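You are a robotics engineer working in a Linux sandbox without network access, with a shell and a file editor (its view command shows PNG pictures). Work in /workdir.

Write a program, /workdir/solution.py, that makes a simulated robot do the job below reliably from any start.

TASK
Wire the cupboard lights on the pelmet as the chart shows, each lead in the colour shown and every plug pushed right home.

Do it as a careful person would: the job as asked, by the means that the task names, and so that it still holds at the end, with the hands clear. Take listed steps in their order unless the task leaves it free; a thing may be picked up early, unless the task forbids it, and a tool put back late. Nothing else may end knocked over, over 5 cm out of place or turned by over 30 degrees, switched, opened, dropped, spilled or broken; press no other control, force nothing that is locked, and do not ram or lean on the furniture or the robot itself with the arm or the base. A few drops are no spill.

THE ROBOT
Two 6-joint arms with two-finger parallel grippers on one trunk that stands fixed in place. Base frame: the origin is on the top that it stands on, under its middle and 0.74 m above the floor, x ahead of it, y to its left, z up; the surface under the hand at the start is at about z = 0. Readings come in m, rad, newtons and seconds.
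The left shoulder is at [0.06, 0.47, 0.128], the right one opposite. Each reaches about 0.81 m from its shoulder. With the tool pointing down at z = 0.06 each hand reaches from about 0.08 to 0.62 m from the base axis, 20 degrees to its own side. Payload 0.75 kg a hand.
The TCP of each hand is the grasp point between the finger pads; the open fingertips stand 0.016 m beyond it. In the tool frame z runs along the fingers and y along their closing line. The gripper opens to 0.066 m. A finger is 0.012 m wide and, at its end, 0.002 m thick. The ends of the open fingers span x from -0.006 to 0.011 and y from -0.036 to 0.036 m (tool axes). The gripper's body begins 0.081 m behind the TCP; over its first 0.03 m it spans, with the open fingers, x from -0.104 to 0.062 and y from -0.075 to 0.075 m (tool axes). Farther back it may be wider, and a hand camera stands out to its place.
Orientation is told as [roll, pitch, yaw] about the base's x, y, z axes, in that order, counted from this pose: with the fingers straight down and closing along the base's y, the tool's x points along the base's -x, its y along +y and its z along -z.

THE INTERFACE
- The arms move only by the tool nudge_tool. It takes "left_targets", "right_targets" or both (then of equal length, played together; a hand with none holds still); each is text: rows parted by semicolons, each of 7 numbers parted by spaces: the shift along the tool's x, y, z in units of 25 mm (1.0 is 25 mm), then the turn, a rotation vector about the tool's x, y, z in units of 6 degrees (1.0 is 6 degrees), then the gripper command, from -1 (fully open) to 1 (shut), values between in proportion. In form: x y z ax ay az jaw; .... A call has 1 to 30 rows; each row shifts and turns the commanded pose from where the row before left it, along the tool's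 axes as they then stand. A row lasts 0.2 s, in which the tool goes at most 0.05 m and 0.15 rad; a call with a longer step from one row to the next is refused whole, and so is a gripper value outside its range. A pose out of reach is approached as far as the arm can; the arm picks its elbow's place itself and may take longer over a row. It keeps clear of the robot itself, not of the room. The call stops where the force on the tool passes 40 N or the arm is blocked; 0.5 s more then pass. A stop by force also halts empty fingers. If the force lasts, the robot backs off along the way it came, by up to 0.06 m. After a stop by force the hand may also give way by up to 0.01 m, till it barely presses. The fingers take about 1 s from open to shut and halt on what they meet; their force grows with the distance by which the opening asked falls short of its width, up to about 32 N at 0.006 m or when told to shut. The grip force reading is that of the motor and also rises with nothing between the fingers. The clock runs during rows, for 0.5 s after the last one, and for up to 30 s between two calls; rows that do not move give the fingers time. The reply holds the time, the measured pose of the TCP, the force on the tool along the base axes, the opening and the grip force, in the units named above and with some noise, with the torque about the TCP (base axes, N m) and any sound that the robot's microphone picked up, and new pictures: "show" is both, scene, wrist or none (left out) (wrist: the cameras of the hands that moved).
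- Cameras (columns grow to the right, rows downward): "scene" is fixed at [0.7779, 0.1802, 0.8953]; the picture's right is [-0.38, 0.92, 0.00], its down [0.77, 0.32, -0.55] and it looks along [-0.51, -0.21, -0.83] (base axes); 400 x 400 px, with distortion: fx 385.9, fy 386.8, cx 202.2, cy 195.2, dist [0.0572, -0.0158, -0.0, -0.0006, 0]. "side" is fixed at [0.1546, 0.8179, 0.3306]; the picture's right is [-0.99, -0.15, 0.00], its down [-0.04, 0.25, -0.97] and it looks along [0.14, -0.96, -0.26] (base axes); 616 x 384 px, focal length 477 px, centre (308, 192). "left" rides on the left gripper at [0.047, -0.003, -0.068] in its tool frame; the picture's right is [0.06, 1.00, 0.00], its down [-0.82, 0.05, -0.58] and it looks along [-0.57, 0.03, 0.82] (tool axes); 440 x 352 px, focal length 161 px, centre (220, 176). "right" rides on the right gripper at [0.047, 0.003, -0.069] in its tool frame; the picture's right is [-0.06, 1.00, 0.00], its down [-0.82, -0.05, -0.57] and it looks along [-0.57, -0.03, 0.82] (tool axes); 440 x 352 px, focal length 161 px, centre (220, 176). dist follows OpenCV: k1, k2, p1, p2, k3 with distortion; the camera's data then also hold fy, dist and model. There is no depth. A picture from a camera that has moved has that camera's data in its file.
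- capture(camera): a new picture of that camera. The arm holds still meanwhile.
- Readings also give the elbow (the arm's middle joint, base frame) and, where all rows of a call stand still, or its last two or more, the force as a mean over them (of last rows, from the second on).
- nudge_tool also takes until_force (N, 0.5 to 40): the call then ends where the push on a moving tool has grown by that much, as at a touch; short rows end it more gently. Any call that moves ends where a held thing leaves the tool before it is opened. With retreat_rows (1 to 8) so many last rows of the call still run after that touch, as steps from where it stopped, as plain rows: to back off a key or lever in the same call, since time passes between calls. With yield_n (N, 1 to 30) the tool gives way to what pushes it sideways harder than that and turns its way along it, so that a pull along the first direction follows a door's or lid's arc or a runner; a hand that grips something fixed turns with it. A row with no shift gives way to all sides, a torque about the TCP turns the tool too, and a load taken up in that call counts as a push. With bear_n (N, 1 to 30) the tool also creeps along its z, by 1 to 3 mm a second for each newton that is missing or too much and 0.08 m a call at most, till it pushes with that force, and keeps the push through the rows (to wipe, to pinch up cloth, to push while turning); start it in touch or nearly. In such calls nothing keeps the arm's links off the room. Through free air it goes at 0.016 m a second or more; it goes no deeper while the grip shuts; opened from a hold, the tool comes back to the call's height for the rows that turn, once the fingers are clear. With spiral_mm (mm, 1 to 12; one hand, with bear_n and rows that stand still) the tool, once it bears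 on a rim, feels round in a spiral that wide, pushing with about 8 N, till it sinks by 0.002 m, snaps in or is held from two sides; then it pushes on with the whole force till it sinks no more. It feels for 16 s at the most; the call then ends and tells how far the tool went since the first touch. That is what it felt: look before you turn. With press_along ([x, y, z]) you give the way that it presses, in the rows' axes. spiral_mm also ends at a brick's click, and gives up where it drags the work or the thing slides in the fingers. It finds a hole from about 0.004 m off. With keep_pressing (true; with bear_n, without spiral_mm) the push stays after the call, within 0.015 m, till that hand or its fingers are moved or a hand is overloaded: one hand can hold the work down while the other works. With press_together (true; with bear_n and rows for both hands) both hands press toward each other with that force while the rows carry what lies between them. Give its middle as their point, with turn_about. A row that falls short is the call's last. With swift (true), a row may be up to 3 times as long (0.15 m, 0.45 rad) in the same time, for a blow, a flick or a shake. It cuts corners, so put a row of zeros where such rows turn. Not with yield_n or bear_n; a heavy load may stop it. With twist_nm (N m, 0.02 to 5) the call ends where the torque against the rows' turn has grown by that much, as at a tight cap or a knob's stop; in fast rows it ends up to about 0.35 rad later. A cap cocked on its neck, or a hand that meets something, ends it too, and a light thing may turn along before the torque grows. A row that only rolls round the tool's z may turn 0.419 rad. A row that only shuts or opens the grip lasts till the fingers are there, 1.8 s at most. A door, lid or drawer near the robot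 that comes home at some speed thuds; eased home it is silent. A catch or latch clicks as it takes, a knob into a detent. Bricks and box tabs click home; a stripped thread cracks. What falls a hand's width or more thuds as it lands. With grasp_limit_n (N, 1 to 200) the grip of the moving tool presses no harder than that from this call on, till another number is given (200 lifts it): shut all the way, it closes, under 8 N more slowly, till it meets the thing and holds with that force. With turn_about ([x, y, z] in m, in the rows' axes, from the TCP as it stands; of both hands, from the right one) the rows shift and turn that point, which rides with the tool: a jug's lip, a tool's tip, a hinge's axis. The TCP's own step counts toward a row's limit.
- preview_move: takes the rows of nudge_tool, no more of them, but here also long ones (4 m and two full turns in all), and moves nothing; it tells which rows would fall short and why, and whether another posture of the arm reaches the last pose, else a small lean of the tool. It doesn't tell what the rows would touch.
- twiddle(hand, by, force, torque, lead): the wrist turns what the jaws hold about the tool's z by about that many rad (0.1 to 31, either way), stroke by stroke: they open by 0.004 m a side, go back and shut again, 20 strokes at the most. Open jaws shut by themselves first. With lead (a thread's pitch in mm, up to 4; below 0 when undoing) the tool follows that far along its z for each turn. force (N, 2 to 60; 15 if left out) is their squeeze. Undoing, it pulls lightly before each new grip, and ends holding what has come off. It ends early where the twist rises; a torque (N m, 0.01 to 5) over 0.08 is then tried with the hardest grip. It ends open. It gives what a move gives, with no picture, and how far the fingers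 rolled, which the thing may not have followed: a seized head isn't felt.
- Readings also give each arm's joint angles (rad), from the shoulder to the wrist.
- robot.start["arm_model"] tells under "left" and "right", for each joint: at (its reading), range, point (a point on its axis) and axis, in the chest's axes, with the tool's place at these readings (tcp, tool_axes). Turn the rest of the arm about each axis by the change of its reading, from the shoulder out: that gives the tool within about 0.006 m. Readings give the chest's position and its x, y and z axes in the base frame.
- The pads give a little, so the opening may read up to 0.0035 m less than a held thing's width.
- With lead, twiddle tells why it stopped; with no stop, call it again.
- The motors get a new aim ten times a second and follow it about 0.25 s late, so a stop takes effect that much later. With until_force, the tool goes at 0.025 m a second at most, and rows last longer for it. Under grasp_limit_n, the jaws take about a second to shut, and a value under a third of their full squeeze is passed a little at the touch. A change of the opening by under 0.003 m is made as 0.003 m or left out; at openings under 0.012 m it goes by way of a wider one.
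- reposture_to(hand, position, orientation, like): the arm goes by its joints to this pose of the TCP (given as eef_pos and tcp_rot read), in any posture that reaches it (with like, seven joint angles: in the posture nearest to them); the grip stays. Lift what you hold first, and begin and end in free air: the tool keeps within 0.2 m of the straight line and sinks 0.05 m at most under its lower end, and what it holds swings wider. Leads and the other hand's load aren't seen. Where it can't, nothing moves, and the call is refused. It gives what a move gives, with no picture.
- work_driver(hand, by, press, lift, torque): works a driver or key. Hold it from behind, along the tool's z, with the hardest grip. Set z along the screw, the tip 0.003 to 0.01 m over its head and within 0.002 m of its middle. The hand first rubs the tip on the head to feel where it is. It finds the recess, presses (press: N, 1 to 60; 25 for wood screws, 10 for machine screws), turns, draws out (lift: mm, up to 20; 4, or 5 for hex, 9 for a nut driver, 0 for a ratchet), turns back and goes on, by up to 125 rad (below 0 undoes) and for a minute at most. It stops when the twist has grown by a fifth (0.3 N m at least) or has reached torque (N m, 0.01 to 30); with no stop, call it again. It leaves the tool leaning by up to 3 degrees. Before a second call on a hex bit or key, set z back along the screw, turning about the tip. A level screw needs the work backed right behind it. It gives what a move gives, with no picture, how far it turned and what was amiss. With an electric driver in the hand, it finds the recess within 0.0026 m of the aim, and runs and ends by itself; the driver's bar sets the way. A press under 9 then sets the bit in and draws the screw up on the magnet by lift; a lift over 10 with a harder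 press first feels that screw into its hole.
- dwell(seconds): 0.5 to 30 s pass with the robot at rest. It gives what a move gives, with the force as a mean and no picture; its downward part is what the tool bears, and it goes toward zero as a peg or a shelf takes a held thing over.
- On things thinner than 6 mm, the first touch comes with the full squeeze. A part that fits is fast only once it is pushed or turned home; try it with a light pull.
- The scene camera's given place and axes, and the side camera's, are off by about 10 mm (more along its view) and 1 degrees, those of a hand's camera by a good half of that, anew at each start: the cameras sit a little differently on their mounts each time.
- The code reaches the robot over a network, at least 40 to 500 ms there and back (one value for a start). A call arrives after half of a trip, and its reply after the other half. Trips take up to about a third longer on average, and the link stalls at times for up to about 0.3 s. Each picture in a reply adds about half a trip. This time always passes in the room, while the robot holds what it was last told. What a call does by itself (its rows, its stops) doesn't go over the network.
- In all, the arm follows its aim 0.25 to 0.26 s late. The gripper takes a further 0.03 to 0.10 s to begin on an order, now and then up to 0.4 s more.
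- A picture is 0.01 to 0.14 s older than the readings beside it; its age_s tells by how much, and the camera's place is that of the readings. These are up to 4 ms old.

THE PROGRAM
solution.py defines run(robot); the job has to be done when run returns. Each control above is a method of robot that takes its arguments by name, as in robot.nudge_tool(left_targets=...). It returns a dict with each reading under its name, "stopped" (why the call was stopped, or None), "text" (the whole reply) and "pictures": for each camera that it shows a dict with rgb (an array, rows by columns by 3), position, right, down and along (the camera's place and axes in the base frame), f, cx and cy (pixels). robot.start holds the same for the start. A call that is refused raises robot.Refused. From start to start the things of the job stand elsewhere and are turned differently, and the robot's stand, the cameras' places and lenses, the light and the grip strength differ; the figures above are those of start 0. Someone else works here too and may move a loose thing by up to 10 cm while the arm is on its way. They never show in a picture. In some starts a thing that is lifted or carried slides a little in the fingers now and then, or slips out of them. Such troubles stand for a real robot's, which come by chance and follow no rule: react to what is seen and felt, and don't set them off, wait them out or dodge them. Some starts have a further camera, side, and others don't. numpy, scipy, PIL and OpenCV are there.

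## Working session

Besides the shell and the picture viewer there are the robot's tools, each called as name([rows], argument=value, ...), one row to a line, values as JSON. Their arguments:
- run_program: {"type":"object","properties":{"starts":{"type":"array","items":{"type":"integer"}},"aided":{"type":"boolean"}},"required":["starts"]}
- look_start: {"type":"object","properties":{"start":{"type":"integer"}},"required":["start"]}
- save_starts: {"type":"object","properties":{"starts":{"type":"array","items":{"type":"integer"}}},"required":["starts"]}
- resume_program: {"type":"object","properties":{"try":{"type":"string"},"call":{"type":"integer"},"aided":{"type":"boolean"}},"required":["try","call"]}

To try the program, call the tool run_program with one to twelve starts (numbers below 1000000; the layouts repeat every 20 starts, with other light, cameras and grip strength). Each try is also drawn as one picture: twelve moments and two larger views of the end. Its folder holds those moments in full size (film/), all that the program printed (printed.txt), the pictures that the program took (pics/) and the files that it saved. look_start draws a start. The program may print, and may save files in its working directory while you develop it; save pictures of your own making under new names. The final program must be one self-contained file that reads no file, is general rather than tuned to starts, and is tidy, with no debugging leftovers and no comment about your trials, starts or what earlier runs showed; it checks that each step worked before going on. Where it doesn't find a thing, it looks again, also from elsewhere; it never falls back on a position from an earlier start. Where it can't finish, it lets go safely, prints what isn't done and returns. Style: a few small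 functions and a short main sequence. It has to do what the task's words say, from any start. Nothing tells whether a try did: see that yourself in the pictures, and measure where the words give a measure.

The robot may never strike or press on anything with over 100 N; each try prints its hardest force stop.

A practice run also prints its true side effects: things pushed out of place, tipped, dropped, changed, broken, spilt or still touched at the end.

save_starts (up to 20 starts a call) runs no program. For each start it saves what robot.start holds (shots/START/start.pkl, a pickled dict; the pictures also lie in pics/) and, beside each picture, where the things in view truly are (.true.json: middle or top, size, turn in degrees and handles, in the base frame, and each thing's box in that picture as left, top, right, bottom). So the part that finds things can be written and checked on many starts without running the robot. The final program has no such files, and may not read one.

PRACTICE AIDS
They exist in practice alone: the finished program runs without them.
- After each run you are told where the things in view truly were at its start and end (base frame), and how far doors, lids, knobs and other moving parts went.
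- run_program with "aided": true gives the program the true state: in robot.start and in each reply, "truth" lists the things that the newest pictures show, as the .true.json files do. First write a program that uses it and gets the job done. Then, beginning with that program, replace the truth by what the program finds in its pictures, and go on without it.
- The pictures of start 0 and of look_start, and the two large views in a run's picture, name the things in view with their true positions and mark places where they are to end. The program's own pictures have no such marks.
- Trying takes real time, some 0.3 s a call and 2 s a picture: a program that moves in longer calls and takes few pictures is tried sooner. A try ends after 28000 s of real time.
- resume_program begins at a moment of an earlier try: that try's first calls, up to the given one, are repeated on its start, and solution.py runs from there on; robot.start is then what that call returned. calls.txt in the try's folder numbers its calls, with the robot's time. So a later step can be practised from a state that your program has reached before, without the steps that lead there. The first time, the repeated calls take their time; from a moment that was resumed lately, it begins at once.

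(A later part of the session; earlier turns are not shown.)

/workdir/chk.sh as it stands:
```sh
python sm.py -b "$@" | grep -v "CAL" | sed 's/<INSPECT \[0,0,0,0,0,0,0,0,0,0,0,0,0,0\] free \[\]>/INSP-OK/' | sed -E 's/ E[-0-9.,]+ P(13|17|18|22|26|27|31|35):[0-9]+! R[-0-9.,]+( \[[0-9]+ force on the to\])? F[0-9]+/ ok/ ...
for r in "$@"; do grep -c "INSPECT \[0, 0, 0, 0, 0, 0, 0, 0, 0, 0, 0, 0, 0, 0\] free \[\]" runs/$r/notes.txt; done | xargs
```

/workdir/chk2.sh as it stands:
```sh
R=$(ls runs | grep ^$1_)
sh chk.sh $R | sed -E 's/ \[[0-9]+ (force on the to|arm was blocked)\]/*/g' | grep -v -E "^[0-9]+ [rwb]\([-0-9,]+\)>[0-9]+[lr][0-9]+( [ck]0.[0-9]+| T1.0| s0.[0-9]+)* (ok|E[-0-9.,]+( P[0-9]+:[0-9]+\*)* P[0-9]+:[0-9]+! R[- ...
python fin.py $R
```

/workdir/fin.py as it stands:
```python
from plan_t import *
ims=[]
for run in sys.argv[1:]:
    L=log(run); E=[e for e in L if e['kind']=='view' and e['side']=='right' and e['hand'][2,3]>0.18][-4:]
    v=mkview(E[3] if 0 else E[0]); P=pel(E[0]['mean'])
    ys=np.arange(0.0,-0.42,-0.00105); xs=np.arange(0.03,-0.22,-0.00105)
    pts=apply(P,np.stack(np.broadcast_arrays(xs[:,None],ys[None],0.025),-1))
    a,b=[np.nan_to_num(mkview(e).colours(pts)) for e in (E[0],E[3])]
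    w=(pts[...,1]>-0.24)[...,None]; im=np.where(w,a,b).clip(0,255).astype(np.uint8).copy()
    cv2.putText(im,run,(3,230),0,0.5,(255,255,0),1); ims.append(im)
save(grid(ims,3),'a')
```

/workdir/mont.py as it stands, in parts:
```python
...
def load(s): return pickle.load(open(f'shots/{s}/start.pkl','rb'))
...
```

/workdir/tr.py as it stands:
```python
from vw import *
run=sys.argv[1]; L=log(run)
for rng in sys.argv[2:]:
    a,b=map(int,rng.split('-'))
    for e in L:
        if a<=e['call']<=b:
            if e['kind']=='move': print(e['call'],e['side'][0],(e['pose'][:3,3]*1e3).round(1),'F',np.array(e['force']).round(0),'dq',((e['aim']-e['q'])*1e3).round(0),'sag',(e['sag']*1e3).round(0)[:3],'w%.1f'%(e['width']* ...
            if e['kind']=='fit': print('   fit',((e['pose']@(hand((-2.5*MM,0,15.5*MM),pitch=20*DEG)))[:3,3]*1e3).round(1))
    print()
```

```bash
cd /workdir && cat src/b_calib.py src/d_fit.py build.py
```

```text
def dark_dots(view, pelmet, margin):
    """Pixel places and contrasts of the round dark spots near the row of sockets."""
    cell = 0.6 * MM
    ys, zs = np.arange(-0.47, 0.47, cell), np.arange(-margin, margin, cell) + SOCKET_Z
    face = np.stack(np.broadcast_arrays(0.0, ys[None], zs[:, None]), -1)
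    light = np.log(np.nan_to_num(view.colours(apply(pelmet, face)).mean(-1)) + 15)
    light = cv2.GaussianBlur(light, (0, 0), 1.6)
    ring = [np.roll(light, (round(8 * np.sin(a)), round(9 * np.cos(a))), (0, 1))
            for a in np.arange(16) * np.pi / 8]
    contrast = np.min(ring, 0) - light
    spot = cv2.GaussianBlur(light, (0, 0), 4) - cv2.GaussianBlur(light, (0, 0), 1.5)
    places, contrasts = [], []
    for row, column in peaks(spot[9:-9, 9:-9], 9, 0.01) + 9:
        if contrast[row, column] > max(0.05, 0.7 * np.std([r[row, column] for r in ring])):
            patch = spot[row - 4:row + 5, column - 4:column + 5]
            down, across = np.subtract(ndimage.center_of_mass(np.maximum(patch - 0.5 * patch[4, 4], 0)), 4)
            places.append(face[row, column] + cell * np.array([0, across, down]))
            contrasts.append(contrast[row, column])
    return view.project(apply(pelmet, np.reshape(places, (-1, 3)))), np.array(contrasts)


def match_dots(expected, covariance, dots, contrasts):
    """Beam search for the likeliest pairs (expected point, dot); returns its score and pairs."""
    beam = [(0.0, expected.ravel(), covariance, [])]
    for i in range(len(expected)):
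        rows, grown = slice(2 * i, 2 * i + 2), []
        for score, mean, cov, pairs in beam:
            grown.append((score, mean, cov, pairs))
            inverse, offsets = np.linalg.inv(cov[rows, rows]), dots - mean[rows]
            distances = np.sum(offsets @ inverse * offsets, 1)
            gain = cov[:, rows] @ inverse
            rest = cov - gain @ cov[rows]
            worth = np.log(400 * np.minimum(contrasts, 0.4) * np.linalg.det(inverse) ** 0.5) - distances / 2
            for k in np.flatnonzero(distances < 14):
                grown.append((score + worth[k], mean + gain @ offsets[k], rest, pairs + [(i, k)]))
        beam = sorted(grown, key=lambda entry: -entry[0])[:400]
    return beam[0][0], beam[0][3]


class Calibration:
    """A Kalman filter on the sockets as seen by the hand cameras.

    Its state is the pelmet's x, y and yaw and, for each arm, six joint offsets and the camera's
    shift and turn on its mount. Each picture also gets a little joint play of its own.
    """
    ARM_SPREAD = np.r_[np.array([0.7, 0.7, 0.7, 2.5, 2.5, 3.5]) * DEG, [5 * MM] * 3, [0.8 * DEG] * 3]
    PLAY = np.array([0.08, 0.08, 0.08, 0.15, 0.15, 0.15]) * DEG

    def __init__(self, distance=0.43):
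        self.mean, self.score = np.r_[distance, -0.03, 0.0, np.zeros(24)], 0
        self.cov = np.diag(np.r_[0.025, 0.05, 6 * DEG, self.ARM_SPREAD, self.ARM_SPREAD] ** 2)
        self.play = np.zeros(6)

    def pelmet(self, state=None):
        """The frame at the foot of the sockets' face, x into the boxes."""
        x, y, yaw = (self.mean if state is None else state)[:3]
        return frame((x, y, 0), (0, 0, yaw))

    def camera(self, arm, q, state):
        own = state[arm.slot:arm.slot + 12]
        return arm.chain.pose(q + own[:6] + state[27:]) @ frame(own[6:9], own[9:]) @ arm.mount

    def update(self, arm, q, picture, free):
        """Take in a picture. Returns its View and the sockets, among the free ones, found in it."""
        prior, cov = np.r_[self.mean, np.zeros(6)], np.diag(np.r_[np.zeros(27), self.PLAY ** 2])
        cov[:27, :27] = self.cov
        view, state = View(picture, self.camera(arm, q, prior)), prior
        self.play = np.zeros(6)
        sockets = np.c_[np.zeros(14), SOCKET_Y, np.full(14, SOCKET_Z)]

        def pixels(x):
            return view.project(apply(self.pelmet(x), sockets), self.camera(arm, q, x)).ravel()

        for noise in (1.0, 0.2):
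            value, jacobian = slope(pixels, state)
            expected = (value + jacobian @ (prior - state)).reshape(14, 2)
            spread = jacobian @ cov @ jacobian.T + noise ** 2 * np.eye(28)
            near = np.linalg.norm(apply(self.pelmet(state), sockets) - view.pose[:3, 3], axis=1)
            inside = np.all(abs(value.reshape(14, 2) - view.centre) < view.centre + 20, axis=1)
            shown = [i for i in np.argsort(near) if i in free and inside[i] and near[i] < 0.38]
            if not shown:
                return view, []
            rows = np.ravel([(2 * i, 2 * i + 1) for i in shown])
            margin = 12 * MM + 6 * spread[rows[1], rows[1]] ** 0.5 * near[shown[0]] / view.focal
            dots, contrasts = dark_dots(view, self.pelmet(state), min(margin, 0.07))
            score, pairs = match_dots(expected[shown], spread[np.ix_(rows, rows)], dots, contrasts)
            if not pairs:
                return View(picture, self.camera(arm, q, prior)), []
            found, seen = [shown[i] for i, _ in pairs], dots[[k for _, k in pairs]].ravel()
            rows = np.ravel([(2 * i, 2 * i + 1) for i in found])
            for _ in range(3):
                value, jacobian = (part[rows] for part in slope(pixels, state))
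                gain = cov @ jacobian.T @ np.linalg.inv(jacobian @ cov @ jacobian.T + noise ** 2 * np.eye(len(rows)))
                state = prior + gain @ (seen - value - jacobian @ (prior - state))
            view.pose = self.camera(arm, q, state)
        self.score += score
        self.mean, self.play, self.cov = state[:27], state[27:], (cov - gain @ jacobian @ cov)[:27, :27]
        return view, found


def plug_edges(pose, eye):
    """End points (n, 2, 3), in the plug's frame, of its edges that are seen from the eye."""
    eye = apply(np.linalg.inv(pose), eye)
    edges = []
    for along, a, b in ((0, 1, 2), (1, 0, 2), (2, 0, 1)):
        for sa, sb in ((1, 1), (1, -1), (-1, 1), (-1, -1)):
            if sa * eye[a] > BODY[a] or sb * eye[b] > BODY[b]:
                ends = np.zeros((2, 3))
                ends[:, along], ends[:, a], ends[:, b] = (-0.85, 0.85), sa, sb
                edges.append(ends * (BODY - 0.3 * MM))
    aside = np.cross([1, 0, 0], eye)
    aside /= np.linalg.norm(aside)
    for side in (aside, -aside):
        edges.append([[-14 * MM, 0, 0] + 4 * MM * side, [-TAIL, 0, 0] + 3 * MM * side])
    return np.array(edges)


def fit_plug(view, pose, spread):
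    """A plug's pose, shifted and turned within the six spreads till its edges lie on the picture's."""
    light = cv2.GaussianBlur(np.sqrt(view.rgb), (0, 0), 0.7)
    gradient = [cv2.Sobel(light, cv2.CV_32F, *order, scale=1 / 8) for order in ((1, 0), (0, 1))]
    edges = plug_edges(pose, view.pose[:3, 3])
    points = edges[:, :1] + np.linspace(0, 1, 8)[:, None] * (edges[:, 1:] - edges[:, :1])
    random, mean, scatter = np.random.default_rng(0), np.zeros(6), np.diag(np.square(spread))
    for count in (4000, 1500, 800, 500, 500, 500):
        pixels, jacobian = slope(lambda x: view.project(apply(pose @ frame(x[:3], x[3:]), points)).ravel(), mean)
        tries = random.multivariate_normal(mean, scatter, count)
        places = (pixels + (tries - mean) @ jacobian.T).reshape(count, len(edges), 8, 2)
        run = places[:, :, -1] - places[:, :, 0]
        across = [np.nan_to_num(sample(part, places)).mean(2) for part in gradient]
        strength = np.linalg.norm(across[0] * run[..., 1:] - across[1] * run[..., :1], axis=-1)
        length = np.linalg.norm(run, axis=-1)
        strength = np.sqrt(strength * length).sum(1) / length.sum(1)
        merit = np.log(strength + 1e-6) - 0.012 * np.sum(np.square(tries / spread), 1)
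        best = np.argsort(-merit)[:40]
        mean, scatter = tries[best].mean(0), 1.5 * np.cov(tries[best].T)
    dev_fit(view, pose @ frame(mean[:3], mean[3:]), pose, strength[best[0]], spread)  #D
    return pose @ frame(mean[:3], mean[3:])
import sys,glob,re
final='final' in sys.argv
t=''.join(open(f).read() for f in sorted(glob.glob('src/[a-y]_*.py' if final else 'src/[a-z]_*.py')))
if final: t=''.join(l for l in t.splitlines(True) if not l.rstrip().endswith('#D'))
t=t.replace('  #F\n','\n') if final else ''.join(l for l in t.splitlines(True) if not l.rstrip().endswith('#F'))
for a in sys.argv[1:]:
    if '=' in a: t+='\n'+a+'\n'
open('solution.py','w').write(t); compile(t,'solution.py','exec'); print(len(t.splitlines()),'lines')
```

```bash
cd /workdir && python sm.py 022_start69 024_start79 | cut -c1-250 | grep -n -E "==|pop|INSP|>(9|10|11|12|13)r"; grep -B6 -A6 "pop" runs/022_start69/notes.txt | cut -c1-200; for r in 020_start23 020_start25 020_start29 020_start35; do python sm.py $r | grep pop | cut -c1-250; done
```

```text
1:== 022_start69
3:48 b(376,-249,-30)>12r0 E4.1,-1,-2 P23:15! R0.8,-0.7,-1.3
4:82 b(417,-203,-30)>11r0 E3.8,-0,-1 P27:15! R1.3,-0.7,-0.6
6:159 w(388,-155,24)>10r0 E3.3,0,-0 P23:14! R0.7,-0.5,-0.9
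12:366 r(340,59,-18)>2l0 c0.56 k0.36 <382 tow 285,78,264,56,-3> w2.5 pop <INSPECT [0,0,6,0,7,9,10,0,0,6,0,0,0,2] free [2,5,6,9,13]>
13:449 w(338,-339,-24)>9r0 E3.1,0,-1 P23:14! R0.8,-0.6,-0.9
14:484 w(316,-387,-72)>13r0 E2.9,-0,-1 P23:14! R1.2,-0.9,-0.5
18:618 r(314,-2,-78)>6l10 s0.48 k0.54 E2.5,-1,-0 P18:10! R1.0,-1.2,-0.8 <INSPECT [0,0,0,0,0,0,0,0,0,0,0,0,0,0] free []>
19:== 024_start79
27:254 w(240,-142,0)>10r0 E3.6,-0,-1 P22:15! R1.7,-0.5,-1.3 [276 force on the to] F15
32:429 b(177,-268,24)>12r0 E3.3,0,-1 P22:16! R2.7,-0.9,-1.9 F16
33:466 b(247,-212,-6)>11r0 E3.5,-0,-1 P17:15! R2.0,-1.0,-1.9 [487 force on the to] F15
34:500 w(209,-300,-36)>9r0 c0.25 <514 tow 147,-263,131,-292,18> w2.0 pop <INSPECT [0,0,0,0,0,0,0,0,0,6,0,0,4,2] free [9,13]>
35:581 b(321,-265,-30)>12r0 E3.2,0,-0 P22:14! R1.4,-1.1,-0.8 [603 force on the to] F15
36:616 w(136,-281,6)>9r0 c0.20 E3.5,1,-1 P22:15! R2.2,-0.5,-2.0 [638 force on the to] F15
37:651 w(181,-365,-78)>13r0 L7,10,6 L4,8,5 L4,7,4 [660 fingers' way] <667 tow 173,-330,139,-339,17> L5,7,7 L5,8,6 L4,9,6 [673 fingers' way]
38:686 w(181,-365,-78)>13r0 L5,9,9 L5,8,7 L5,9,9 [695 fingers' way] <701 tow 169,-315,135,-324,15> L3,9,11 L4,9,11 L4,10,11 [707 fingers' way]
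39:719 w(181,-364,-78)>13r0 L4,6,6 L2,7,5 L2,6,4 [728 fingers' way] <735 tow 165,-299,131,-311,15> L2,6,5 L3,6,6 L3,4,6 [741 fingers' way]
40:754 w(181,-364,-78)>13r0 L4,5,5 L3,3,5 L3,5,5 [763 fingers' way] <770 tow 160,-284,126,-299,19> L2,5,6 L2,5,6 L3,5,6 [776 fingers' way]
41:789 w(181,-364,-78)>13r0 E2.8,0,0 P31:14! R2.1,-0.9,-0.9 F14 <INSPECT [0,0,0,0,0,0,0,0,0,0,0,0,0,0] free []>
382 NOTE tow [285.  78.] [264.  56.] -2.7662482127531196
384    err [ 0.823  0.455 -0.563]
385    err [ 0.722 -0.123  1.339]
386    err [ 0.722 -0.124  1.339]
387    err [ 0.725 -0.208  1.337]
388 width 0.0025
390    >> None ['heard: pop']
431 INSPECT [0, 0, 6, 0, 7, 9, 10, 0, 0, 6, 0, 0, 0, 2] free [2, 5, 6, 9, 13]
449 red 315,5:0.83/0.92 286,57:0.69/0.95 274,19:0.46/0.95 436,311:0.31/0.95 264,56:0.20/0.90 [(3.45, {2: 1, 6: 0}), (3.38, {2: 0, 6: 1})]
449 blue 381,76:0.84/0.96 318,-184:0.45/0.88 430,149:0.33/0.97 368,86:0.33/0.14 453,85:0.20/0.47 [(1.42, {4: 0}), (0.4, {4: 4})]
449 white 338,-339:1.01/0.99 405,10:0.99/0.99 312,-390:0.94/0.98 266,19:0.30/0.97 [(6.67, {5: 1, 9: 0, 13: 2}), (6.6, {5: 1, 9: 2, 13: 0})]
449 plan 0.52
449 
345 b(411,235,18)>4l0 E3.5,-0,-1 P13:9 [364 arm was blocked] P23:14! R-0.8,-1.0,-1.3 pop [368 row 1 steps far] [369 row 1 steps far] [369 row 1 steps far] [369 row 1 steps far] [369 row 1 steps far]
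142 w(294,-71,-12)>8r0 E3.8,-0,-1 P18:15! R-6.5,-0.5,-1.7 pop [166 row 1 steps far] [167 row 1 steps far] [167 row 1 steps far] [167 row 1 steps far] [167 row 1 steps far]
228 w(359,-154,18)>7r0 c0.43 <231 tow 308,-171,308,-201> w2.9 pop
499 r(339,45,6)>2l0 s0.47 c0.71 <502 tow 277,20,242,39> w2.5 pop
```

```bash
cd /workdir && python build.py && python -c "import solution"
```

```text
1163 lines
```

run_program(starts=[239,259,200,209,215,218,203,207])

```text
start 239: the program ran to its end; ended at 1379 s after 751 calls; force stops 12, the hardest at 47 N; side effects: none; picture: runs/031_start239/film.png
truly, at the start (base frame, m): red lead middle [0.114, 0.221, 0.004]; red plug middle [0.214, 0.287, 0.007], turned -70.0 degrees; red plug middle [0.232, 0.234, 0.007], turned -70.0 degrees; blue lead middle [0.194, 0.21, 0.003]; blue plug middle [0.304, 0.261, 0.007], turned -78.0 degrees; blue plug middle [0.316, 0.207, 0.007], turned -78.0 degrees; red lead middle [0.167, 0.122, 0.003]; red plug middle [0.287, 0.155, 0.007], turned -83.0 degrees; red plug middle [0.278, 0.099, 0.007], turned -84.0 degrees; white lead middle [0.158, 0.047, 0.003]; white plug middle [0.273, 0.036, 0.007], turned -111.0 degrees; white plug middle [0.266, -0.017, 0.007], turned -111.0 degrees; white lead middle [0.117, -0.126, 0.003]; white plug middle [0.23, -0.081, 0.007], turned -81.0 degrees; white plug middle [0.238, -0.136, 0.007], turned -81.0 degrees; blue lead middle [0.099, -0.241, 0.004]
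truly, at the end (base frame, m): red lead middle [0.239, 0.28, 0.017]; red plug middle [0.351, 0.314, 0.034], turned -90.0 degrees; red plug middle [0.352, 0.248, 0.034], turned -90.0 degrees; blue lead middle [0.238, 0.12, 0.016]; blue plug middle [0.354, 0.146, 0.034], turned -90.0 degrees; blue plug middle [0.354, 0.083, 0.034], turned -90.0 degrees; red lead middle [0.249, 0.104, 0.014]; red plug middle [0.352, 0.212, 0.034], turned -90.0 degrees; red plug middle [0.352, -0.004, 0.034], turned -90.0 degrees; white lead middle [0.238, 0.007, 0.016]; white plug middle [0.354, 0.047, 0.034], turned -90.0 degrees; white plug middle [0.354, -0.04, 0.034], turned -90.0 degrees; white lead middle [0.238, -0.123, 0.015]; white plug middle [0.354, -0.076, 0.034], turned -90.0 degrees; white plug middle [0.354, -0.163, 0.034], turned -90.0 degrees; blue lead middle [0.237, -0.233, 0.016]
calls 750 robot s 1379 real s 2414

start 259: the program ran to its end; ended at 1356 s after 654 calls; force stops 13, the hardest at 41 N; side effects: none; picture: runs/031_start259/film.png
truly, at the start (base frame, m): red lead middle [0.114, 0.221, 0.004]; red plug middle [0.214, 0.287, 0.007], turned -70.0 degrees; red plug middle [0.232, 0.234, 0.007], turned -70.0 degrees; blue lead middle [0.194, 0.21, 0.003]; blue plug middle [0.304, 0.261, 0.007], turned -78.0 degrees; blue plug middle [0.316, 0.207, 0.007], turned -78.0 degrees; red lead middle [0.167, 0.122, 0.003]; red plug middle [0.287, 0.155, 0.007], turned -83.0 degrees; red plug middle [0.278, 0.099, 0.007], turned -84.0 degrees; white lead middle [0.158, 0.047, 0.003]; white plug middle [0.273, 0.036, 0.007], turned -111.0 degrees; white plug middle [0.266, -0.017, 0.007], turned -111.0 degrees; white lead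 middle [0.117, -0.126, 0.003]; white plug middle [0.23, -0.081, 0.007], turned -81.0 degrees; white plug middle [0.238, -0.136, 0.007], turned -81.0 degrees; blue lead middle [0.099, -0.241, 0.004]
truly, at the end (base frame, m): red lead middle [0.239, 0.282, 0.016]; red plug middle [0.352, 0.314, 0.034], turned -90.0 degrees; red plug middle [0.352, 0.248, 0.034], turned -90.0 degrees; blue lead middle [0.238, 0.119, 0.015]; blue plug middle [0.354, 0.146, 0.034], turned -90.0 degrees; blue plug middle [0.354, 0.083, 0.034], turned -90.0 degrees; red lead middle [0.248, 0.105, 0.015]; red plug middle [0.352, 0.212, 0.034], turned -90.0 degrees; red plug middle [0.351, -0.004, 0.034], turned -91.0 degrees; white lead middle [0.238, 0.007, 0.016]; white plug middle [0.354, 0.047, 0.034], turned -90.0 degrees; white plug middle [0.354, -0.04, 0.034], turned -90.0 degrees; white lead middle [0.238, -0.119, 0.015]; white plug middle [0.354, -0.076, 0.034], turned -90.0 degrees; white plug middle [0.354, -0.163, 0.034], turned -90.0 degrees; blue lead middle [0.266, -0.191, 0.028]
calls 654 robot s 1356 real s 2270

start 200: the program ran to its end; ended at 1269 s after 614 calls; force stops 10, the hardest at 40 N; side effects: none; picture: runs/031_start200/film.png
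truly, at the start (base frame, m): red lead middle [0.195, 0.293, 0.003]; red plug middle [0.312, 0.334, 0.007], turned -80.0 degrees; red plug middle [0.309, 0.275, 0.007], turned -82.0 degrees; blue lead middle [0.262, 0.228, 0.003]; blue plug middle [0.384, 0.231, 0.007], turned -101.0 degrees; blue plug middle [0.371, 0.176, 0.007], turned -101.0 degrees; red lead middle [0.264, 0.061, 0.003]; red plug middle [0.365, 0.125, 0.007], turned -71.0 degrees; red plug middle [0.383, 0.072, 0.007], turned -71.0 degrees; white lead middle [0.234, -0.048, 0.003]; white plug middle [0.349, -0.009, 0.007], turned -85.0 degrees; white plug middle [0.354, -0.065, 0.007], turned -85.0 degrees; white lead middle [0.277, -0.177, 0.004]; white plug middle [0.394, -0.156, 0.007], turned -92.0 degrees; white plug middle [0.394, -0.211, 0.007], turned -98.0 degrees; blue lead middle [0.243, -0.233, 0.003]
truly, at the end (base frame, m): red lead middle [0.338, 0.24, 0.016]; red plug middle [0.452, 0.264, 0.034], turned -90.0 degrees; red plug middle [0.452, 0.198, 0.034], turned -90.0 degrees; blue lead middle [0.337, 0.067, 0.016]; blue plug middle [0.454, 0.096, 0.034], turned -90.0 degrees; blue plug middle [0.454, 0.033, 0.034], turned -90.0 degrees; red lead middle [0.348, 0.052, 0.016]; red plug middle [0.452, 0.162, 0.034], turned -90.0 degrees; red plug middle [0.452, -0.054, 0.034], turned -91.0 degrees; white lead middle [0.338, -0.05, 0.015]; white plug middle [0.454, -0.003, 0.034], turned -90.0 degrees; white plug middle [0.454, -0.09, 0.034], turned -90.0 degrees; white lead middle [0.338, -0.166, 0.016]; white plug middle [0.454, -0.126, 0.034], turned -90.0 degrees; white plug middle [0.454, -0.213, 0.034], turned -90.0 degrees; blue lead middle [0.338, -0.274, 0.015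]
calls 614 robot s 1269 real s 2084

start 209: the program ran to its end; ended at 1127 s after 578 calls; force stops 8, the hardest at 40 N; side effects: none; picture: runs/031_start209/film.png
truly, at the start (base frame, m): red lead middle [0.272, 0.421, 0.003]; red plug middle [0.39, 0.403, 0.007], turned -112.0 degrees; red plug middle [0.368, 0.351, 0.007], turned -112.0 degrees; blue lead middle [0.221, 0.185, 0.003]; blue plug middle [0.314, 0.262, 0.007], turned -62.0 degrees; blue plug middle [0.34, 0.212, 0.007], turned -62.0 degrees; red lead middle [0.216, 0.073, 0.003]; red plug middle [0.335, 0.059, 0.007], turned -112.0 degrees; red plug middle [0.314, 0.006, 0.007], turned -111.0 degrees; white lead middle [0.281, -0.01, 0.003]; white plug middle [0.401, 0.009, 0.007], turned -95.0 degrees; white plug middle [0.397, -0.047, 0.007], turned -94.0 degrees; white lead middle [0.246, -0.135, 0.003]; white plug middle [0.358, -0.091, 0.007], turned -82.0 degrees; white plug middle [0.367, -0.146, 0.007], turned -85.0 degrees; blue lead middle [0.294, -0.164, 0.003]
truly, at the end (base frame, m): red lead middle [0.337, 0.275, 0.016]; red plug middle [0.452, 0.314, 0.034], turned -90.0 degrees; red plug middle [0.452, 0.248, 0.034], turned -90.0 degrees; blue lead middle [0.338, 0.117, 0.014]; blue plug middle [0.454, 0.146, 0.034], turned -90.0 degrees; blue plug middle [0.454, 0.083, 0.034], turned -90.0 degrees; red lead middle [0.347, 0.104, 0.018]; red plug middle [0.451, 0.212, 0.034], turned -90.0 degrees; red plug middle [0.451, -0.004, 0.033], turned -90.0 degrees; white lead middle [0.338, -0.003, 0.015]; white plug middle [0.454, 0.047, 0.034], turned -90.0 degrees; white plug middle [0.454, -0.04, 0.034], turned -90.0 degrees; white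 lead middle [0.34, -0.136, 0.017]; white plug middle [0.454, -0.076, 0.034], turned -90.0 degrees; white plug middle [0.454, -0.163, 0.034], turned -90.0 degrees; blue lead middle [0.339, -0.221, 0.015]
calls 578 robot s 1127 real s 1801

start 215: the program ran to its end; ended at 1231 s after 603 calls; force stops 12, the hardest at 40 N; side effects: none; picture: runs/031_start215/film.png
truly, at the start (base frame, m): red lead middle [0.274, 0.332, 0.003]; red plug middle [0.366, 0.409, 0.007], turned -64.0 degrees; red plug middle [0.391, 0.358, 0.007], turned -64.0 degrees; blue lead middle [0.255, 0.173, 0.003]; blue plug middle [0.361, 0.239, 0.007], turned -68.0 degrees; blue plug middle [0.372, 0.187, 0.007], turned -70.0 degrees; red lead middle [0.201, 0.013, 0.004]; red plug middle [0.311, 0.064, 0.007], turned -76.0 degrees; red plug middle [0.319, 0.009, 0.007], turned -81.0 degrees; white lead middle [0.281, 0.089, 0.004]; white plug middle [0.398, 0.099, 0.007], turned -101.0 degrees; white plug middle [0.398, 0.042, 0.007], turned -99.0 degrees; white lead middle [0.288, -0.035, 0.003]; white plug middle [0.406, -0.06, 0.007], turned -116.0 degrees; white plug middle [0.383, -0.111, 0.007], turned -115.0 degrees; blue lead middle [0.254, -0.236, 0.003]
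truly, at the end (base frame, m): red lead middle [0.337, 0.276, 0.017]; red plug middle [0.452, 0.314, 0.034], turned -90.0 degrees; red plug middle [0.452, 0.248, 0.034], turned -90.0 degrees; blue lead middle [0.338, 0.109, 0.017]; blue plug middle [0.454, 0.146, 0.034], turned -90.0 degrees; blue plug middle [0.454, 0.083, 0.034], turned -90.0 degrees; red lead middle [0.351, 0.088, 0.016]; red plug middle [0.452, 0.212, 0.034], turned -90.0 degrees; red plug middle [0.452, -0.004, 0.034], turned -90.0 degrees; white lead middle [0.345, 0.034, 0.016]; white plug middle [0.454, 0.047, 0.034], turned -90.0 degrees; white plug middle [0.454, -0.04, 0.034], turned -90.0 degrees; white lead middle [0.338, -0.123, 0.016]; white plug middle [0.454, -0.076, 0.034], turned -90.0 degrees; white plug middle [0.454, -0.163, 0.034], turned -90.0 degrees; blue lead middle [0.338, -0.23, 0.015]
calls 603 robot s 1231 real s 2034

start 218: the program ran to its end; ended at 1133 s after 573 calls; force stops 11, the hardest at 40 N; side effects: none; picture: runs/031_start218/film.png
truly, at the start (base frame, m): red lead middle [0.295, 0.401, 0.003]; red plug middle [0.408, 0.361, 0.007], turned -123.0 degrees; red plug middle [0.377, 0.314, 0.007], turned -123.0 degrees; blue lead middle [0.21, 0.178, 0.003]; blue plug middle [0.313, 0.242, 0.007], turned -71.0 degrees; blue plug middle [0.331, 0.189, 0.007], turned -71.0 degrees; red lead middle [0.3, 0.161, 0.003]; red plug middle [0.407, 0.201, 0.007], turned -79.0 degrees; red plug middle [0.418, 0.146, 0.007], turned -79.0 degrees; white lead middle [0.264, -0.011, 0.003]; white plug middle [0.363, 0.058, 0.007], turned -68.0 degrees; white plug middle [0.384, 0.006, 0.007], turned -68.0 degrees; white lead middle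 [0.21, -0.06, 0.003]; white plug middle [0.331, -0.068, 0.007], turned -106.0 degrees; white plug middle [0.315, -0.122, 0.007], turned -107.0 degrees; blue lead middle [0.258, -0.232, 0.003]
truly, at the end (base frame, m): red lead middle [0.338, 0.275, 0.016]; red plug middle [0.452, 0.314, 0.033], turned -90.0 degrees; red plug middle [0.452, 0.248, 0.034], turned -90.0 degrees; blue lead middle [0.345, 0.097, 0.016]; blue plug middle [0.454, 0.146, 0.034], turned -90.0 degrees; blue plug middle [0.454, 0.083, 0.034], turned -90.0 degrees; red lead middle [0.349, 0.1, 0.017]; red plug middle [0.452, 0.212, 0.034], turned -90.0 degrees; red plug middle [0.452, -0.004, 0.034], turned -90.0 degrees; white lead middle [0.341, -0.016, 0.015]; white plug middle [0.454, 0.047, 0.034], turned -90.0 degrees; white plug middle [0.454, -0.04, 0.034], turned -90.0 degrees; white lead middle [0.338, -0.112, 0.016]; white plug middle [0.454, -0.076, 0.034], turned -90.0 degrees; white plug middle [0.454, -0.163, 0.034], turned -90.0 degrees; blue lead middle [0.338, -0.231, 0.015]
calls 573 robot s 1133 real s 1820

start 203: the program ran to its end; ended at 1150 s after 602 calls; force stops 10, the hardest at 40 N; side effects: none; picture: runs/031_start203/film.png
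truly, at the start (base frame, m): red lead middle [0.21, 0.327, 0.003]; red plug middle [0.319, 0.376, 0.007], turned -79.0 degrees; red plug middle [0.329, 0.321, 0.007], turned -79.0 degrees; blue lead middle [0.299, 0.236, 0.003]; blue plug middle [0.408, 0.29, 0.007], turned -77.0 degrees; blue plug middle [0.421, 0.236, 0.007], turned -77.0 degrees; red lead middle [0.308, 0.093, 0.003]; red plug middle [0.424, 0.12, 0.007], turned -90.0 degrees; red plug middle [0.424, 0.064, 0.007], turned -90.0 degrees; white lead middle [0.237, -0.002, 0.003]; white plug middle [0.349, 0.044, 0.007], turned -81.0 degrees; white plug middle [0.358, -0.011, 0.007], turned -81.0 degrees; white lead middle [0.256, -0.127, 0.003]; white plug middle [0.374, -0.101, 0.007], turned -91.0 degrees; white plug middle [0.374, -0.157, 0.007], turned -91.0 degrees; blue lead middle [0.255, -0.274, 0.003]
truly, at the end (base frame, m): red lead middle [0.337, 0.276, 0.016]; red plug middle [0.452, 0.314, 0.034], turned -90.0 degrees; red plug middle [0.452, 0.248, 0.034], turned -90.0 degrees; blue lead middle [0.337, 0.109, 0.017]; blue plug middle [0.454, 0.146, 0.034], turned -90.0 degrees; blue plug middle [0.454, 0.083, 0.034], turned -90.0 degrees; red lead middle [0.348, 0.103, 0.017]; red plug middle [0.452, 0.212, 0.034], turned -90.0 degrees; red plug middle [0.452, -0.004, 0.034], turned -90.0 degrees; white lead middle [0.338, -0.001, 0.015]; white plug middle [0.454, 0.047, 0.034], turned -90.0 degrees; white plug middle [0.454, -0.04, 0.034], turned -90.0 degrees; white lead middle [0.338, -0.116, 0.016]; white plug middle [0.454, -0.076, 0.034], turned -90.0 degrees; white plug middle [0.454, -0.163, 0.034], turned -90.0 degrees; blue lead middle [0.338, -0.225, 0.015]
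calls 602 robot s 1150 real s 1788

start 207: the program ran to its end; ended at 1240 s after 611 calls; force stops 11, the hardest at 44 N; side effects: none; picture: runs/031_start207/film.png
truly, at the start (base frame, m): red lead middle [0.247, 0.308, 0.003]; red plug middle [0.342, 0.38, 0.007], turned -66.0 degrees; red plug middle [0.364, 0.329, 0.007], turned -66.0 degrees; blue lead middle [0.263, 0.155, 0.003]; blue plug middle [0.356, 0.231, 0.007], turned -66.0 degrees; blue plug middle [0.383, 0.182, 0.007], turned -64.0 degrees; red lead middle [0.224, 0.104, 0.004]; red plug middle [0.343, 0.115, 0.007], turned -98.0 degrees; red plug middle [0.335, 0.059, 0.007], turned -98.0 degrees; white lead middle [0.299, -0.044, 0.003]; white plug middle [0.408, 0.008, 0.007], turned -78.0 degrees; white plug middle [0.42, -0.046, 0.007], turned -78.0 degrees; white lead middle [0.298, -0.161, 0.003]; white plug middle [0.401, -0.097, 0.007], turned -71.0 degrees; white plug middle [0.418, -0.15, 0.007], turned -73.0 degrees; blue lead middle [0.285, -0.223, 0.003]
truly, at the end (base frame, m): red lead middle [0.337, 0.274, 0.014]; red plug middle [0.451, 0.314, 0.033], turned -90.0 degrees; red plug middle [0.451, 0.248, 0.033], turned -90.0 degrees; blue lead middle [0.338, 0.108, 0.017]; blue plug middle [0.454, 0.146, 0.034], turned -90.0 degrees; blue plug middle [0.454, 0.083, 0.034], turned -90.0 degrees; red lead middle [0.348, 0.102, 0.016]; red plug middle [0.452, 0.212, 0.033], turned -90.0 degrees; red plug middle [0.451, -0.004, 0.033], turned -90.0 degrees; white lead middle [0.338, 0.006, 0.015]; white plug middle [0.454, 0.047, 0.034], turned -90.0 degrees; white plug middle [0.454, -0.04, 0.034], turned -90.0 degrees; white lead middle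 [0.34, -0.136, 0.015]; white plug middle [0.454, -0.076, 0.034], turned -90.0 degrees; white plug middle [0.454, -0.163, 0.034], turned -90.0 degrees; blue lead middle [0.338, -0.224, 0.015]
calls 611 robot s 1240 real s 1953
```

```bash
cd /workdir && cp -r src src_031 && sh chk2.sh 031 | cut -c1-260
```

```text
== 031_start200
301 w(346,-7,18)>5r5 L1,4,4 ok
481 r(370,141,30)>1l0 c0.43 k1.21 <495 tow 252,123,251,150,15> w2.5
== 031_start203
443 w(420,-410,-54)>13r0 [443 lies too near t] <449 tow 399,-382,370,-402,15> w1.3
== 031_start207
190 w(426,-49,6)>7r0 L2,2,4 ok
264 r(343,59,-6)>6r5 c0.73 k0.60 <279 tow 278,73,278,90,16> w1.8*
== 031_start209
297 w(401,-44,0)>7r0 L-2,0,-3 ok
== 031_start215
279 r(320,-1,30)>6r5 L-1,-3,-3 ok
318 w(399,41,-6)>7l20 L2,-2,4 ok
== 031_start218
== 031_start239
368 r(274,182,6)>1l0 c0.58 w12.8 k0.89 <382 tow 173,196,130,182,19> w1.3
403 r(180,155,-60)>1l0 k1.16 E3.0,-0,-1 P17:11! R2.3,-0.9,-2.2* F11
505 w(209,-294,-30)>9r0 c0.44 <519 tow 146,-264,136,-229,15> w1.8
540 w(175,-369,-18)>13r0 [545 row 1 steps far] [548 the cable can't]
560 w(174,-369,-18)>13r0 L-1,-7,16* [575 the cable can't]
623 w(179,-365,-78)>13r0 H1.07:2,-0,0,8° H1.23:3,-0,1,10° E4.5,0,-0 P33:13 H1.17:-2,0,0,-6° E5.2,1,0 P35:25* P38:25* P33:25 [668 doesn't go in]
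== 031_start259
359 r(276,177,0)>1l0 c0.53 k0.79 <374 tow 173,192,131,182,16> w1.4
429 b(177,-268,24)>12r0 E2.8,-1,-1 P31:9* P35:9* P38:10* P33:12*
590 w(180,-365,-78)>13r0 H0.96:1,-0,-0,6° ok INSP-OK
1 1 1 1 1 1 1 1
```

View /workdir/v/a.png

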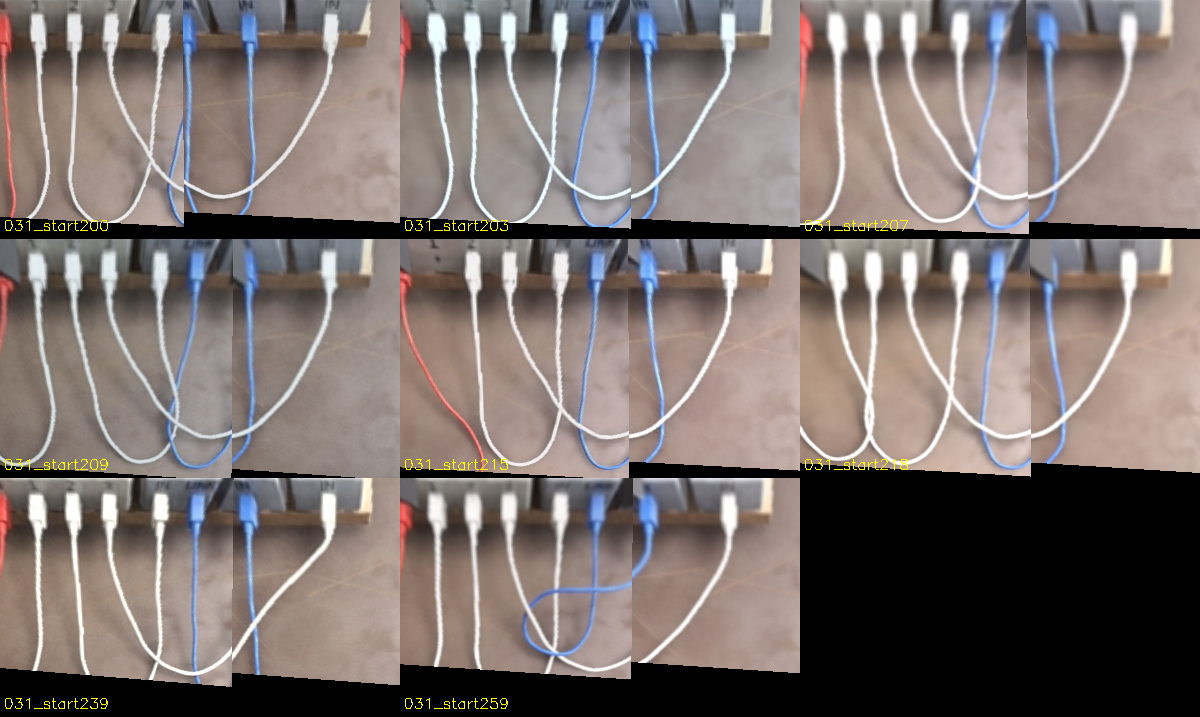

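```bash
cd /workdir && python sm.py 031_start259 | tail -6 | cut -c1-300; python sm.py 031_start239 | tail -6 | cut -c1-300; python tr.py 031_start239 560-577; grep -n "^57[0-5]\|^56[4-9]" runs/031_start239/notes.txt | cut -c1-200;  sed -n 566,576p runs/031_start239/calls.txt | cut -c1-250
```

```text
395 r(180,160,-60)>1l0 k0.87 E2.2,-0,-1 P17:10! R1.7,-0.4,-2.0 [416 arm was blocked] F11
429 b(177,-268,24)>12r0 E2.8,-1,-1 P31:9 [452 force on the to] P35:9 [453 force on the to] P38:10 [454 force on the to] P33:12 [456 force on the to]
474 b(258,-211,24)>11r0 E3.4,-0,-1 P22:14! R1.5,-0.7,-1.0 [497 arm was blocked] F14
510 b(286,-276,18)>12r0 E3.8,-0,-1 P22:14! R1.7,-1.2,-0.7 F15
545 w(235,-301,-48)>9r0 E-0.3,2,-1 P7:1 E1.7,0,-0 P26:14! R0.9,-0.4,0.2 F14
590 w(180,-365,-78)>13r0 H0.96:1,-0,-0,6° E4.1,0,-1 P22:16! R3.2,-0.5,-1.4 [613 force on the to] F16 <INSPECT [0,0,0,0,0,0,0,0,0,0,0,0,0,0] free []>
505 w(209,-294,-30)>9r0 c0.44 <519 tow 146,-264,136,-229,15> w1.8
540 w(175,-369,-18)>13r0 [545 row 1 steps far] [548 the cable can't]
560 w(174,-369,-18)>13r0 L-1,-7,16 [572 force on the to] [575 the cable can't]
588 w(136,-216,18)>9r0 k0.54 E2.5,-0,-0 P17:14! R1.7,-0.7,-1.4 F15
623 w(179,-365,-78)>13r0 H1.07:2,-0,0,8° H1.23:3,-0,1,10° E4.5,0,-0 P33:13 H1.17:-2,0,0,-6° E5.2,1,0 P35:25 [665 force on the to] P38:25 [666 force on the to] P33:25 [668 doesn't go in]
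686 w(274,-359,-12)>13r0 E2.1,1,-1 P17:14! R1.7,-0.7,-0.7 F15 <INSPECT [0,0,0,0,0,0,0,0,0,0,0,0,0,0] free []>
560 r [ 241.3 -358.5  209.4] F [-2. -1.  1.] dq [ 7.  5. -7. -8. -2.  1.] sag [ 2. -5.  3.] w65.8
561 r [ 174.7 -367.1  101.8] F [1. 1. 3.] dq [22.  2. 16. -6. -4. 43.] sag [ 2. -5.  3.] w49.7
562 r [ 174.6 -368.7   91.6] F [-0.  2.  2.] dq [ 5. -6.  6. -2. -4.  1.] sag [ 5. -6.  6.] w49.7
563 r [ 174.6 -368.9   91.4] F [0. 2. 3.] dq [ 4. -7.  6. -2. -5. -0.] sag [ 8. -3.  7.] w49.7
   fit [ 172.1 -367.7   22. ]
564 r [ 174.4 -369.3   91.1] F [1. 3. 2.] dq [ 8. -3.  7. -5. -7.  4.] sag [ 8. -3.  7.] w26.6
565 r [ 172.6 -370.5   41.4] F [-2. -4. -0.] dq [ 11.   0.   7.  -8. -10.   7.] sag [11.  0.  7.] w26.6
566 r [ 172.6 -370.3   41.1] F [-2. -3.  1.] dq [ 11.   0.   7.  -8. -10.   7.] sag [11.  0.  7.] w26.6
567 r [ 172.8 -369.5   41.3] F [-2. -3.  0.] dq [ 14.   2.   4.  -8. -10.   7.] sag [14.  2.  4.] w26.6
568 r [ 173.4 -361.6   23.3] F [-2. -5.  4.] dq [  7.   9.  -1.  -3. -11.   4.] sag [14. -1.  7.] w26.2
569 r [ 173.5 -360.8   22.7] F [-5. -4. 21.] dq [ -0.  12.   5.  -7. -24.   9.] sag [11. -1.  7.] w24.6
570 r [ 173.7 -360.1   22.4] F [-10.  -6.  27.] dq [ -6.  19.   1.  -8. -31.  14.] sag [8. 0. 7.] w24.0
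571 r [ 173.8 -359.7   22.3] F [-10.  -6.  33.] dq [ -9.  19.   4.  -9. -38.  16.] sag [5. 2. 7.] w23.5
572 r [ 175.2 -356.3   19.5] F [ 1.  1. -2.] dq [  2.   2.   7. -11. -13.  10.] sag [2. 2. 7.] w11.9
573 r [ 175.2 -356.5   19.6] F [ 0.  1. -2.] dq [  4.   3.   7. -12. -13.  13.] sag [2. 2. 7.] w11.9
574 r [ 174.5 -359.1   21.2] F [1. 0. 4.] dq [  3.   6.   4. -12. -25.  17.] sag [2. 2. 7.] w18.3
575 r [ 167.6 -336.9   54.5] F [ 0. -1. -5.] dq [  9.  -4.  -3.  -6. -12.   9.] sag [2. 2. 7.] w18.9
576 r [ 167.6 -336.6   54.9] F [ 0.  2. -0.] dq [  2.   3.   7. -13. -15.  14.] sag [2. 2. 6.] w18.9
577 r [ 167.6 -336.7   54.9] F [1. 2. 0.] dq [  2.   3.   7. -13. -15.  14.] sag [2. 2. 6.] w26.8

350:564 NOTE slack 0.05854189196229118
351:565 NOTE slack 0.016066036852998167
352:566 NOTE slack 0.025337350898678928
353:566    err [-1.152 -6.814 15.942]
354:566 NOTE landed [-1.152 -6.814 15.942]
355:567 NOTE slack 0.008746115070753225
356:568    err [-0.596  0.822 -1.308]
357:569    err [-0.568  1.465  2.216]
358:570    err [-0.398  2.055  2.031]
359:571    err [-0.325  2.326  1.952]
360:572    >> stopped in row 1 (right hand): the force on the tool passed its limit at 40 N (the readings are from after the stop); the commanded pose is now the measured one ['stopped in row 1 (right
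361:572 SETBACK stopped in row 1 (right hand): the force on the tool passed its limit at 40 N (the readings are from after the stop); the commanded pose is now the measured one
362:575 SETBACK the cable can't be reached
566 1054.5 s nudge_tool
567 1058.4 s nudge_tool
568 1061.2 s nudge_tool
569 1062.5 s nudge_tool
570 1063.9 s nudge_tool
571 1065.2 s nudge_tool
572 1066.4 s nudge_tool
573 1067.7 s nudge_tool
574 1068.9 s nudge_tool
575 1070.4 s nudge_tool
576 1072.0 s nudge_tool
```

```bash
cd /workdir && ls runs | grep -E "^02[68]"; for d in runs/026* runs/028*; do echo == $d; head -c 2500 $d/printed.txt; grep -n -A25 "^def run" $d/solution.py | tail -32; done 2>/dev/null | cut -c1-260 | head -90
```

```text
026_start10
028_start19
== runs/026_start10
time_s: 3.2
left_eef_pos: [0.2137, 0.1631, 0.0849]
left_tcp_rot: [0.002, 0.002, -0.002]
left_force: [0.1, -0.7, 1.6]
left_wrist_torque: [0.14, 0.09, 0.0]
left_width: 0.0
left_finger_force: 26.0
left_j
"stopped in row 7 (left hand): the force on the tool changed by as much as was asked; the commanded pose now lies on the row's line, as far along as the tool got"
['time_s: 7.1', 'left_eef_pos: [0.2132, 0.1629, 0.0181]', 'left_tcp_rot: [-0.003, 0.0, -0.004]', 'left_force: [-0.3, 0.5, 4.2]', 'left_wrist_torque: [-0.2, -0.13, -0.02]', 'left_width: 0.0', 'left_finger_force: 26.1', 'left_joint angles: [1.107, 0.185, 0.0, 2.
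[0.2113, 0.1668, 0.0605]
None 13.6
1:def run(robot):
2-    r = robot.nudge_tool(left_targets="0 0 0 0 0 0 1; " + "; ".join(["1 0 0 0 0 0 1"] * 4 + ["0 0 1.6 0 0 0 1"] * 4))
3-    print(r["text"][:200])
4-    r = robot.nudge_tool(left_targets="; ".join(["0 0 0.5 0 0 0 1"] * 9), until_force=15)
5-    print(repr(r["stopped"])); print([l for l in r["text"].split("\n") if not l.startswith(("right", "chest"))])
6-    r = robot.nudge_tool(left_targets="; ".join(["0 0 -1 0 0 0 1"] * 2))
7-    print(r["left_eef_pos"])
8-    r = robot.nudge_tool(left_targets="; ".join(["0 0.4 0 0 0 0 1"] * 6 + ["0 -0.4 0 0 0 0 1"] * 6), until_force=15)
9-    print(repr(r["stopped"]), r["time_s"])
== runs/028_start19
['stopped', 'text', 'every row is in reach', 'truth', 'pictures']
165:def run(robot):
166-    ch=Chain(robot.start,"right"); out=[]
167-    home=hand((0.25,-0.38,0.22))
168-    aim=ch.inverse(home,ch.home)
169-    ang=Rotation.from_matrix((home@hand((0,0,0)))[:3,:3]).as_euler("xyz")
170-    robot.reposture_to(hand="right",position=home[:3,3].tolist(),orientation=ang.tolist(),like=np.insert(aim,2,0).tolist())
171-    seen=set()
172-    for x in (0.0,0.04,0.08,0.12,0.16,0.2,0.24):
173-      for y in (-0.1,-0.2,-0.26,-0.3,-0.34,-0.38,-0.42,-0.47):
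174-        for h in (-100,-70,-35,0,40,80):
175-            g=lying((x,y,h*DEG))@GRIP; q=ch.inverse(g,ch.home)
176-            rows=[]; prev=home
177-            for p in (raised(g,0.09),g):
178-                st=np.linalg.inv(prev)@p; prev=p
179-                rows.append(" ".join("%.4f"%v for v in (*st[:3,3]/0.025,*turn_of(st)/(6*DEG),0.2)))
180-            try: r=robot.preview_move(right_targets="; ".join(rows)); t=r["text"]
181-            except robot.Refused as e: t="REFUSED "+str(e)
182-            out.append((x,y,h,q,t))
183-    pickle.dump(out,open("prev.pkl","wb")); print(list(r.keys()))
```

```bash
cd /workdir && python - <<'E'
import pickle,collections,re,numpy as np
P=pickle.load(open('runs/028_start19/prev.pkl','rb'))
c=collections.Counter(re.sub(r'-?\d+\.?\d*','N',t)[:400] for *_,t in P)
for t,n in c.most_common(8): print(n,repr(t))
for x,y,h,q,t in P:
    if x in(0.16,0.2) and y in (-0.34,-0.38): print(x,y,h,t[:150].replace('\n',' | '))
E
```

```text
161 'every row is in reach'
62 "right hand would fall short: row N, N (row N: the arm would meet the robot's body; short by N m and N rad; no clear posture reaches the last pose from here)"
45 "right hand would fall short: row N (row N: the arm would meet the robot's body; short by N m and N rad; no clear posture reaches the last pose from here; it does with the tool turned by [N, N, N] rad about the base axes)"
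39 "right hand would fall short: row N (row N: the arm would meet the robot's body; short by N m and N rad; no clear posture reaches the last pose from here)"
10 'right hand would fall short: row N, N (row N: joint N at its end (N is at the shoulder); short by N m and N rad; no clear posture reaches the last pose from here; it does with the tool turned by [N, N, N] rad about the base axes)'
10 'right hand would fall short: row N, N (row N: joint N at its end (N is at the shoulder); short by N m and N rad; another posture of the arm reaches the last pose)'
5 'right hand would fall short: row N, N (row N: joint N at its end (N is at the shoulder); short by N m and N rad; no clear posture reaches the last pose from here)'
2 "right hand would fall short: row N, N (row N: the arm can't take that pose from this posture; short by N m and N rad; no clear posture reaches the last pose from here)"
0.16 -0.34 -100 every row is in reach
0.16 -0.34 -70 every row is in reach
0.16 -0.34 -35 right hand would fall short: row 2 (row 2: the arm would meet the robot's body; short by 0.046 m and 0.0 rad; no clear posture reaches the last pose f
0.16 -0.34 0 right hand would fall short: row 2 (row 2: the arm would meet the robot's body; short by 0.056 m and 0.0 rad; no clear posture reaches the last pose f
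0.16 -0.34 40 right hand would fall short: row 2 (row 2: the arm would meet the robot's body; short by 0.028 m and 0.0 rad; no clear posture reaches the last pose f
0.16 -0.34 80 right hand would fall short: row 2 (row 2: the arm would meet the robot's body; short by 0.029 m and 0.0 rad; no clear posture reaches the last pose f
0.16 -0.38 -100 right hand would fall short: row 2 (row 2: the arm would meet the robot's body; short by 0.077 m and 0.0 rad; no clear posture reaches the last pose f
0.16 -0.38 -70 right hand would fall short: row 2 (row 2: the arm would meet the robot's body; short by 0.083 m and 0.0 rad; no clear posture reaches the last pose f
0.16 -0.38 -35 right hand would fall short: row 2 (row 2: the arm would meet the robot's body; short by 0.083 m and 0.0 rad; no clear posture reaches the last pose f
0.16 -0.38 0 right hand would fall short: row 2 (row 2: the arm would meet the robot's body; short by 0.083 m and 0.0 rad; no clear posture reaches the last pose f
0.16 -0.38 40 right hand would fall short: row 2 (row 2: the arm would meet the robot's body; short by 0.052 m and 0.0 rad; no clear posture reaches the last pose f
0.16 -0.38 80 right hand would fall short: row 2 (row 2: the arm would meet the robot's body; short by 0.083 m and 0.0 rad; no clear posture reaches the last pose f
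0.2 -0.34 -100 every row is in reach
0.2 -0.34 -70 every row is in reach
0.2 -0.34 -35 every row is in reach
0.2 -0.34 0 right hand would fall short: row 2 (row 2: the arm would meet the robot's body; short by 0.023 m and 0.0 rad; another posture of the arm reaches the l
0.2 -0.34 40 right hand would fall short: row 2 (row 2: the arm would meet the robot's body; short by 0.015 m and 0.0 rad; no clear posture reaches the last pose f
0.2 -0.34 80 every row is in reach
0.2 -0.38 -100 every row is in reach
0.2 -0.38 -70 right hand would fall short: row 2 (row 2: the arm would meet the robot's body; short by 0.041 m and 0.0 rad; no clear posture reaches the last pose f
0.2 -0.38 -35 right hand would fall short: row 2 (row 2: the arm would meet the robot's body; short by 0.059 m and 0.0 rad; no clear posture reaches the last pose f
0.2 -0.38 0 right hand would fall short: row 2 (row 2: the arm would meet the robot's body; short by 0.039 m and 0.0 rad; no clear posture reaches the last pose f
0.2 -0.38 40 right hand would fall short: row 2 (row 2: the arm would meet the robot's body; short by 0.015 m and 0.0 rad; no clear posture reaches the last pose f
0.2 -0.38 80 right hand would fall short: row 2 (row 2: the arm would meet the robot's body; short by 0.053 m and 0.0 rad; no clear posture reaches the last pose f
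```

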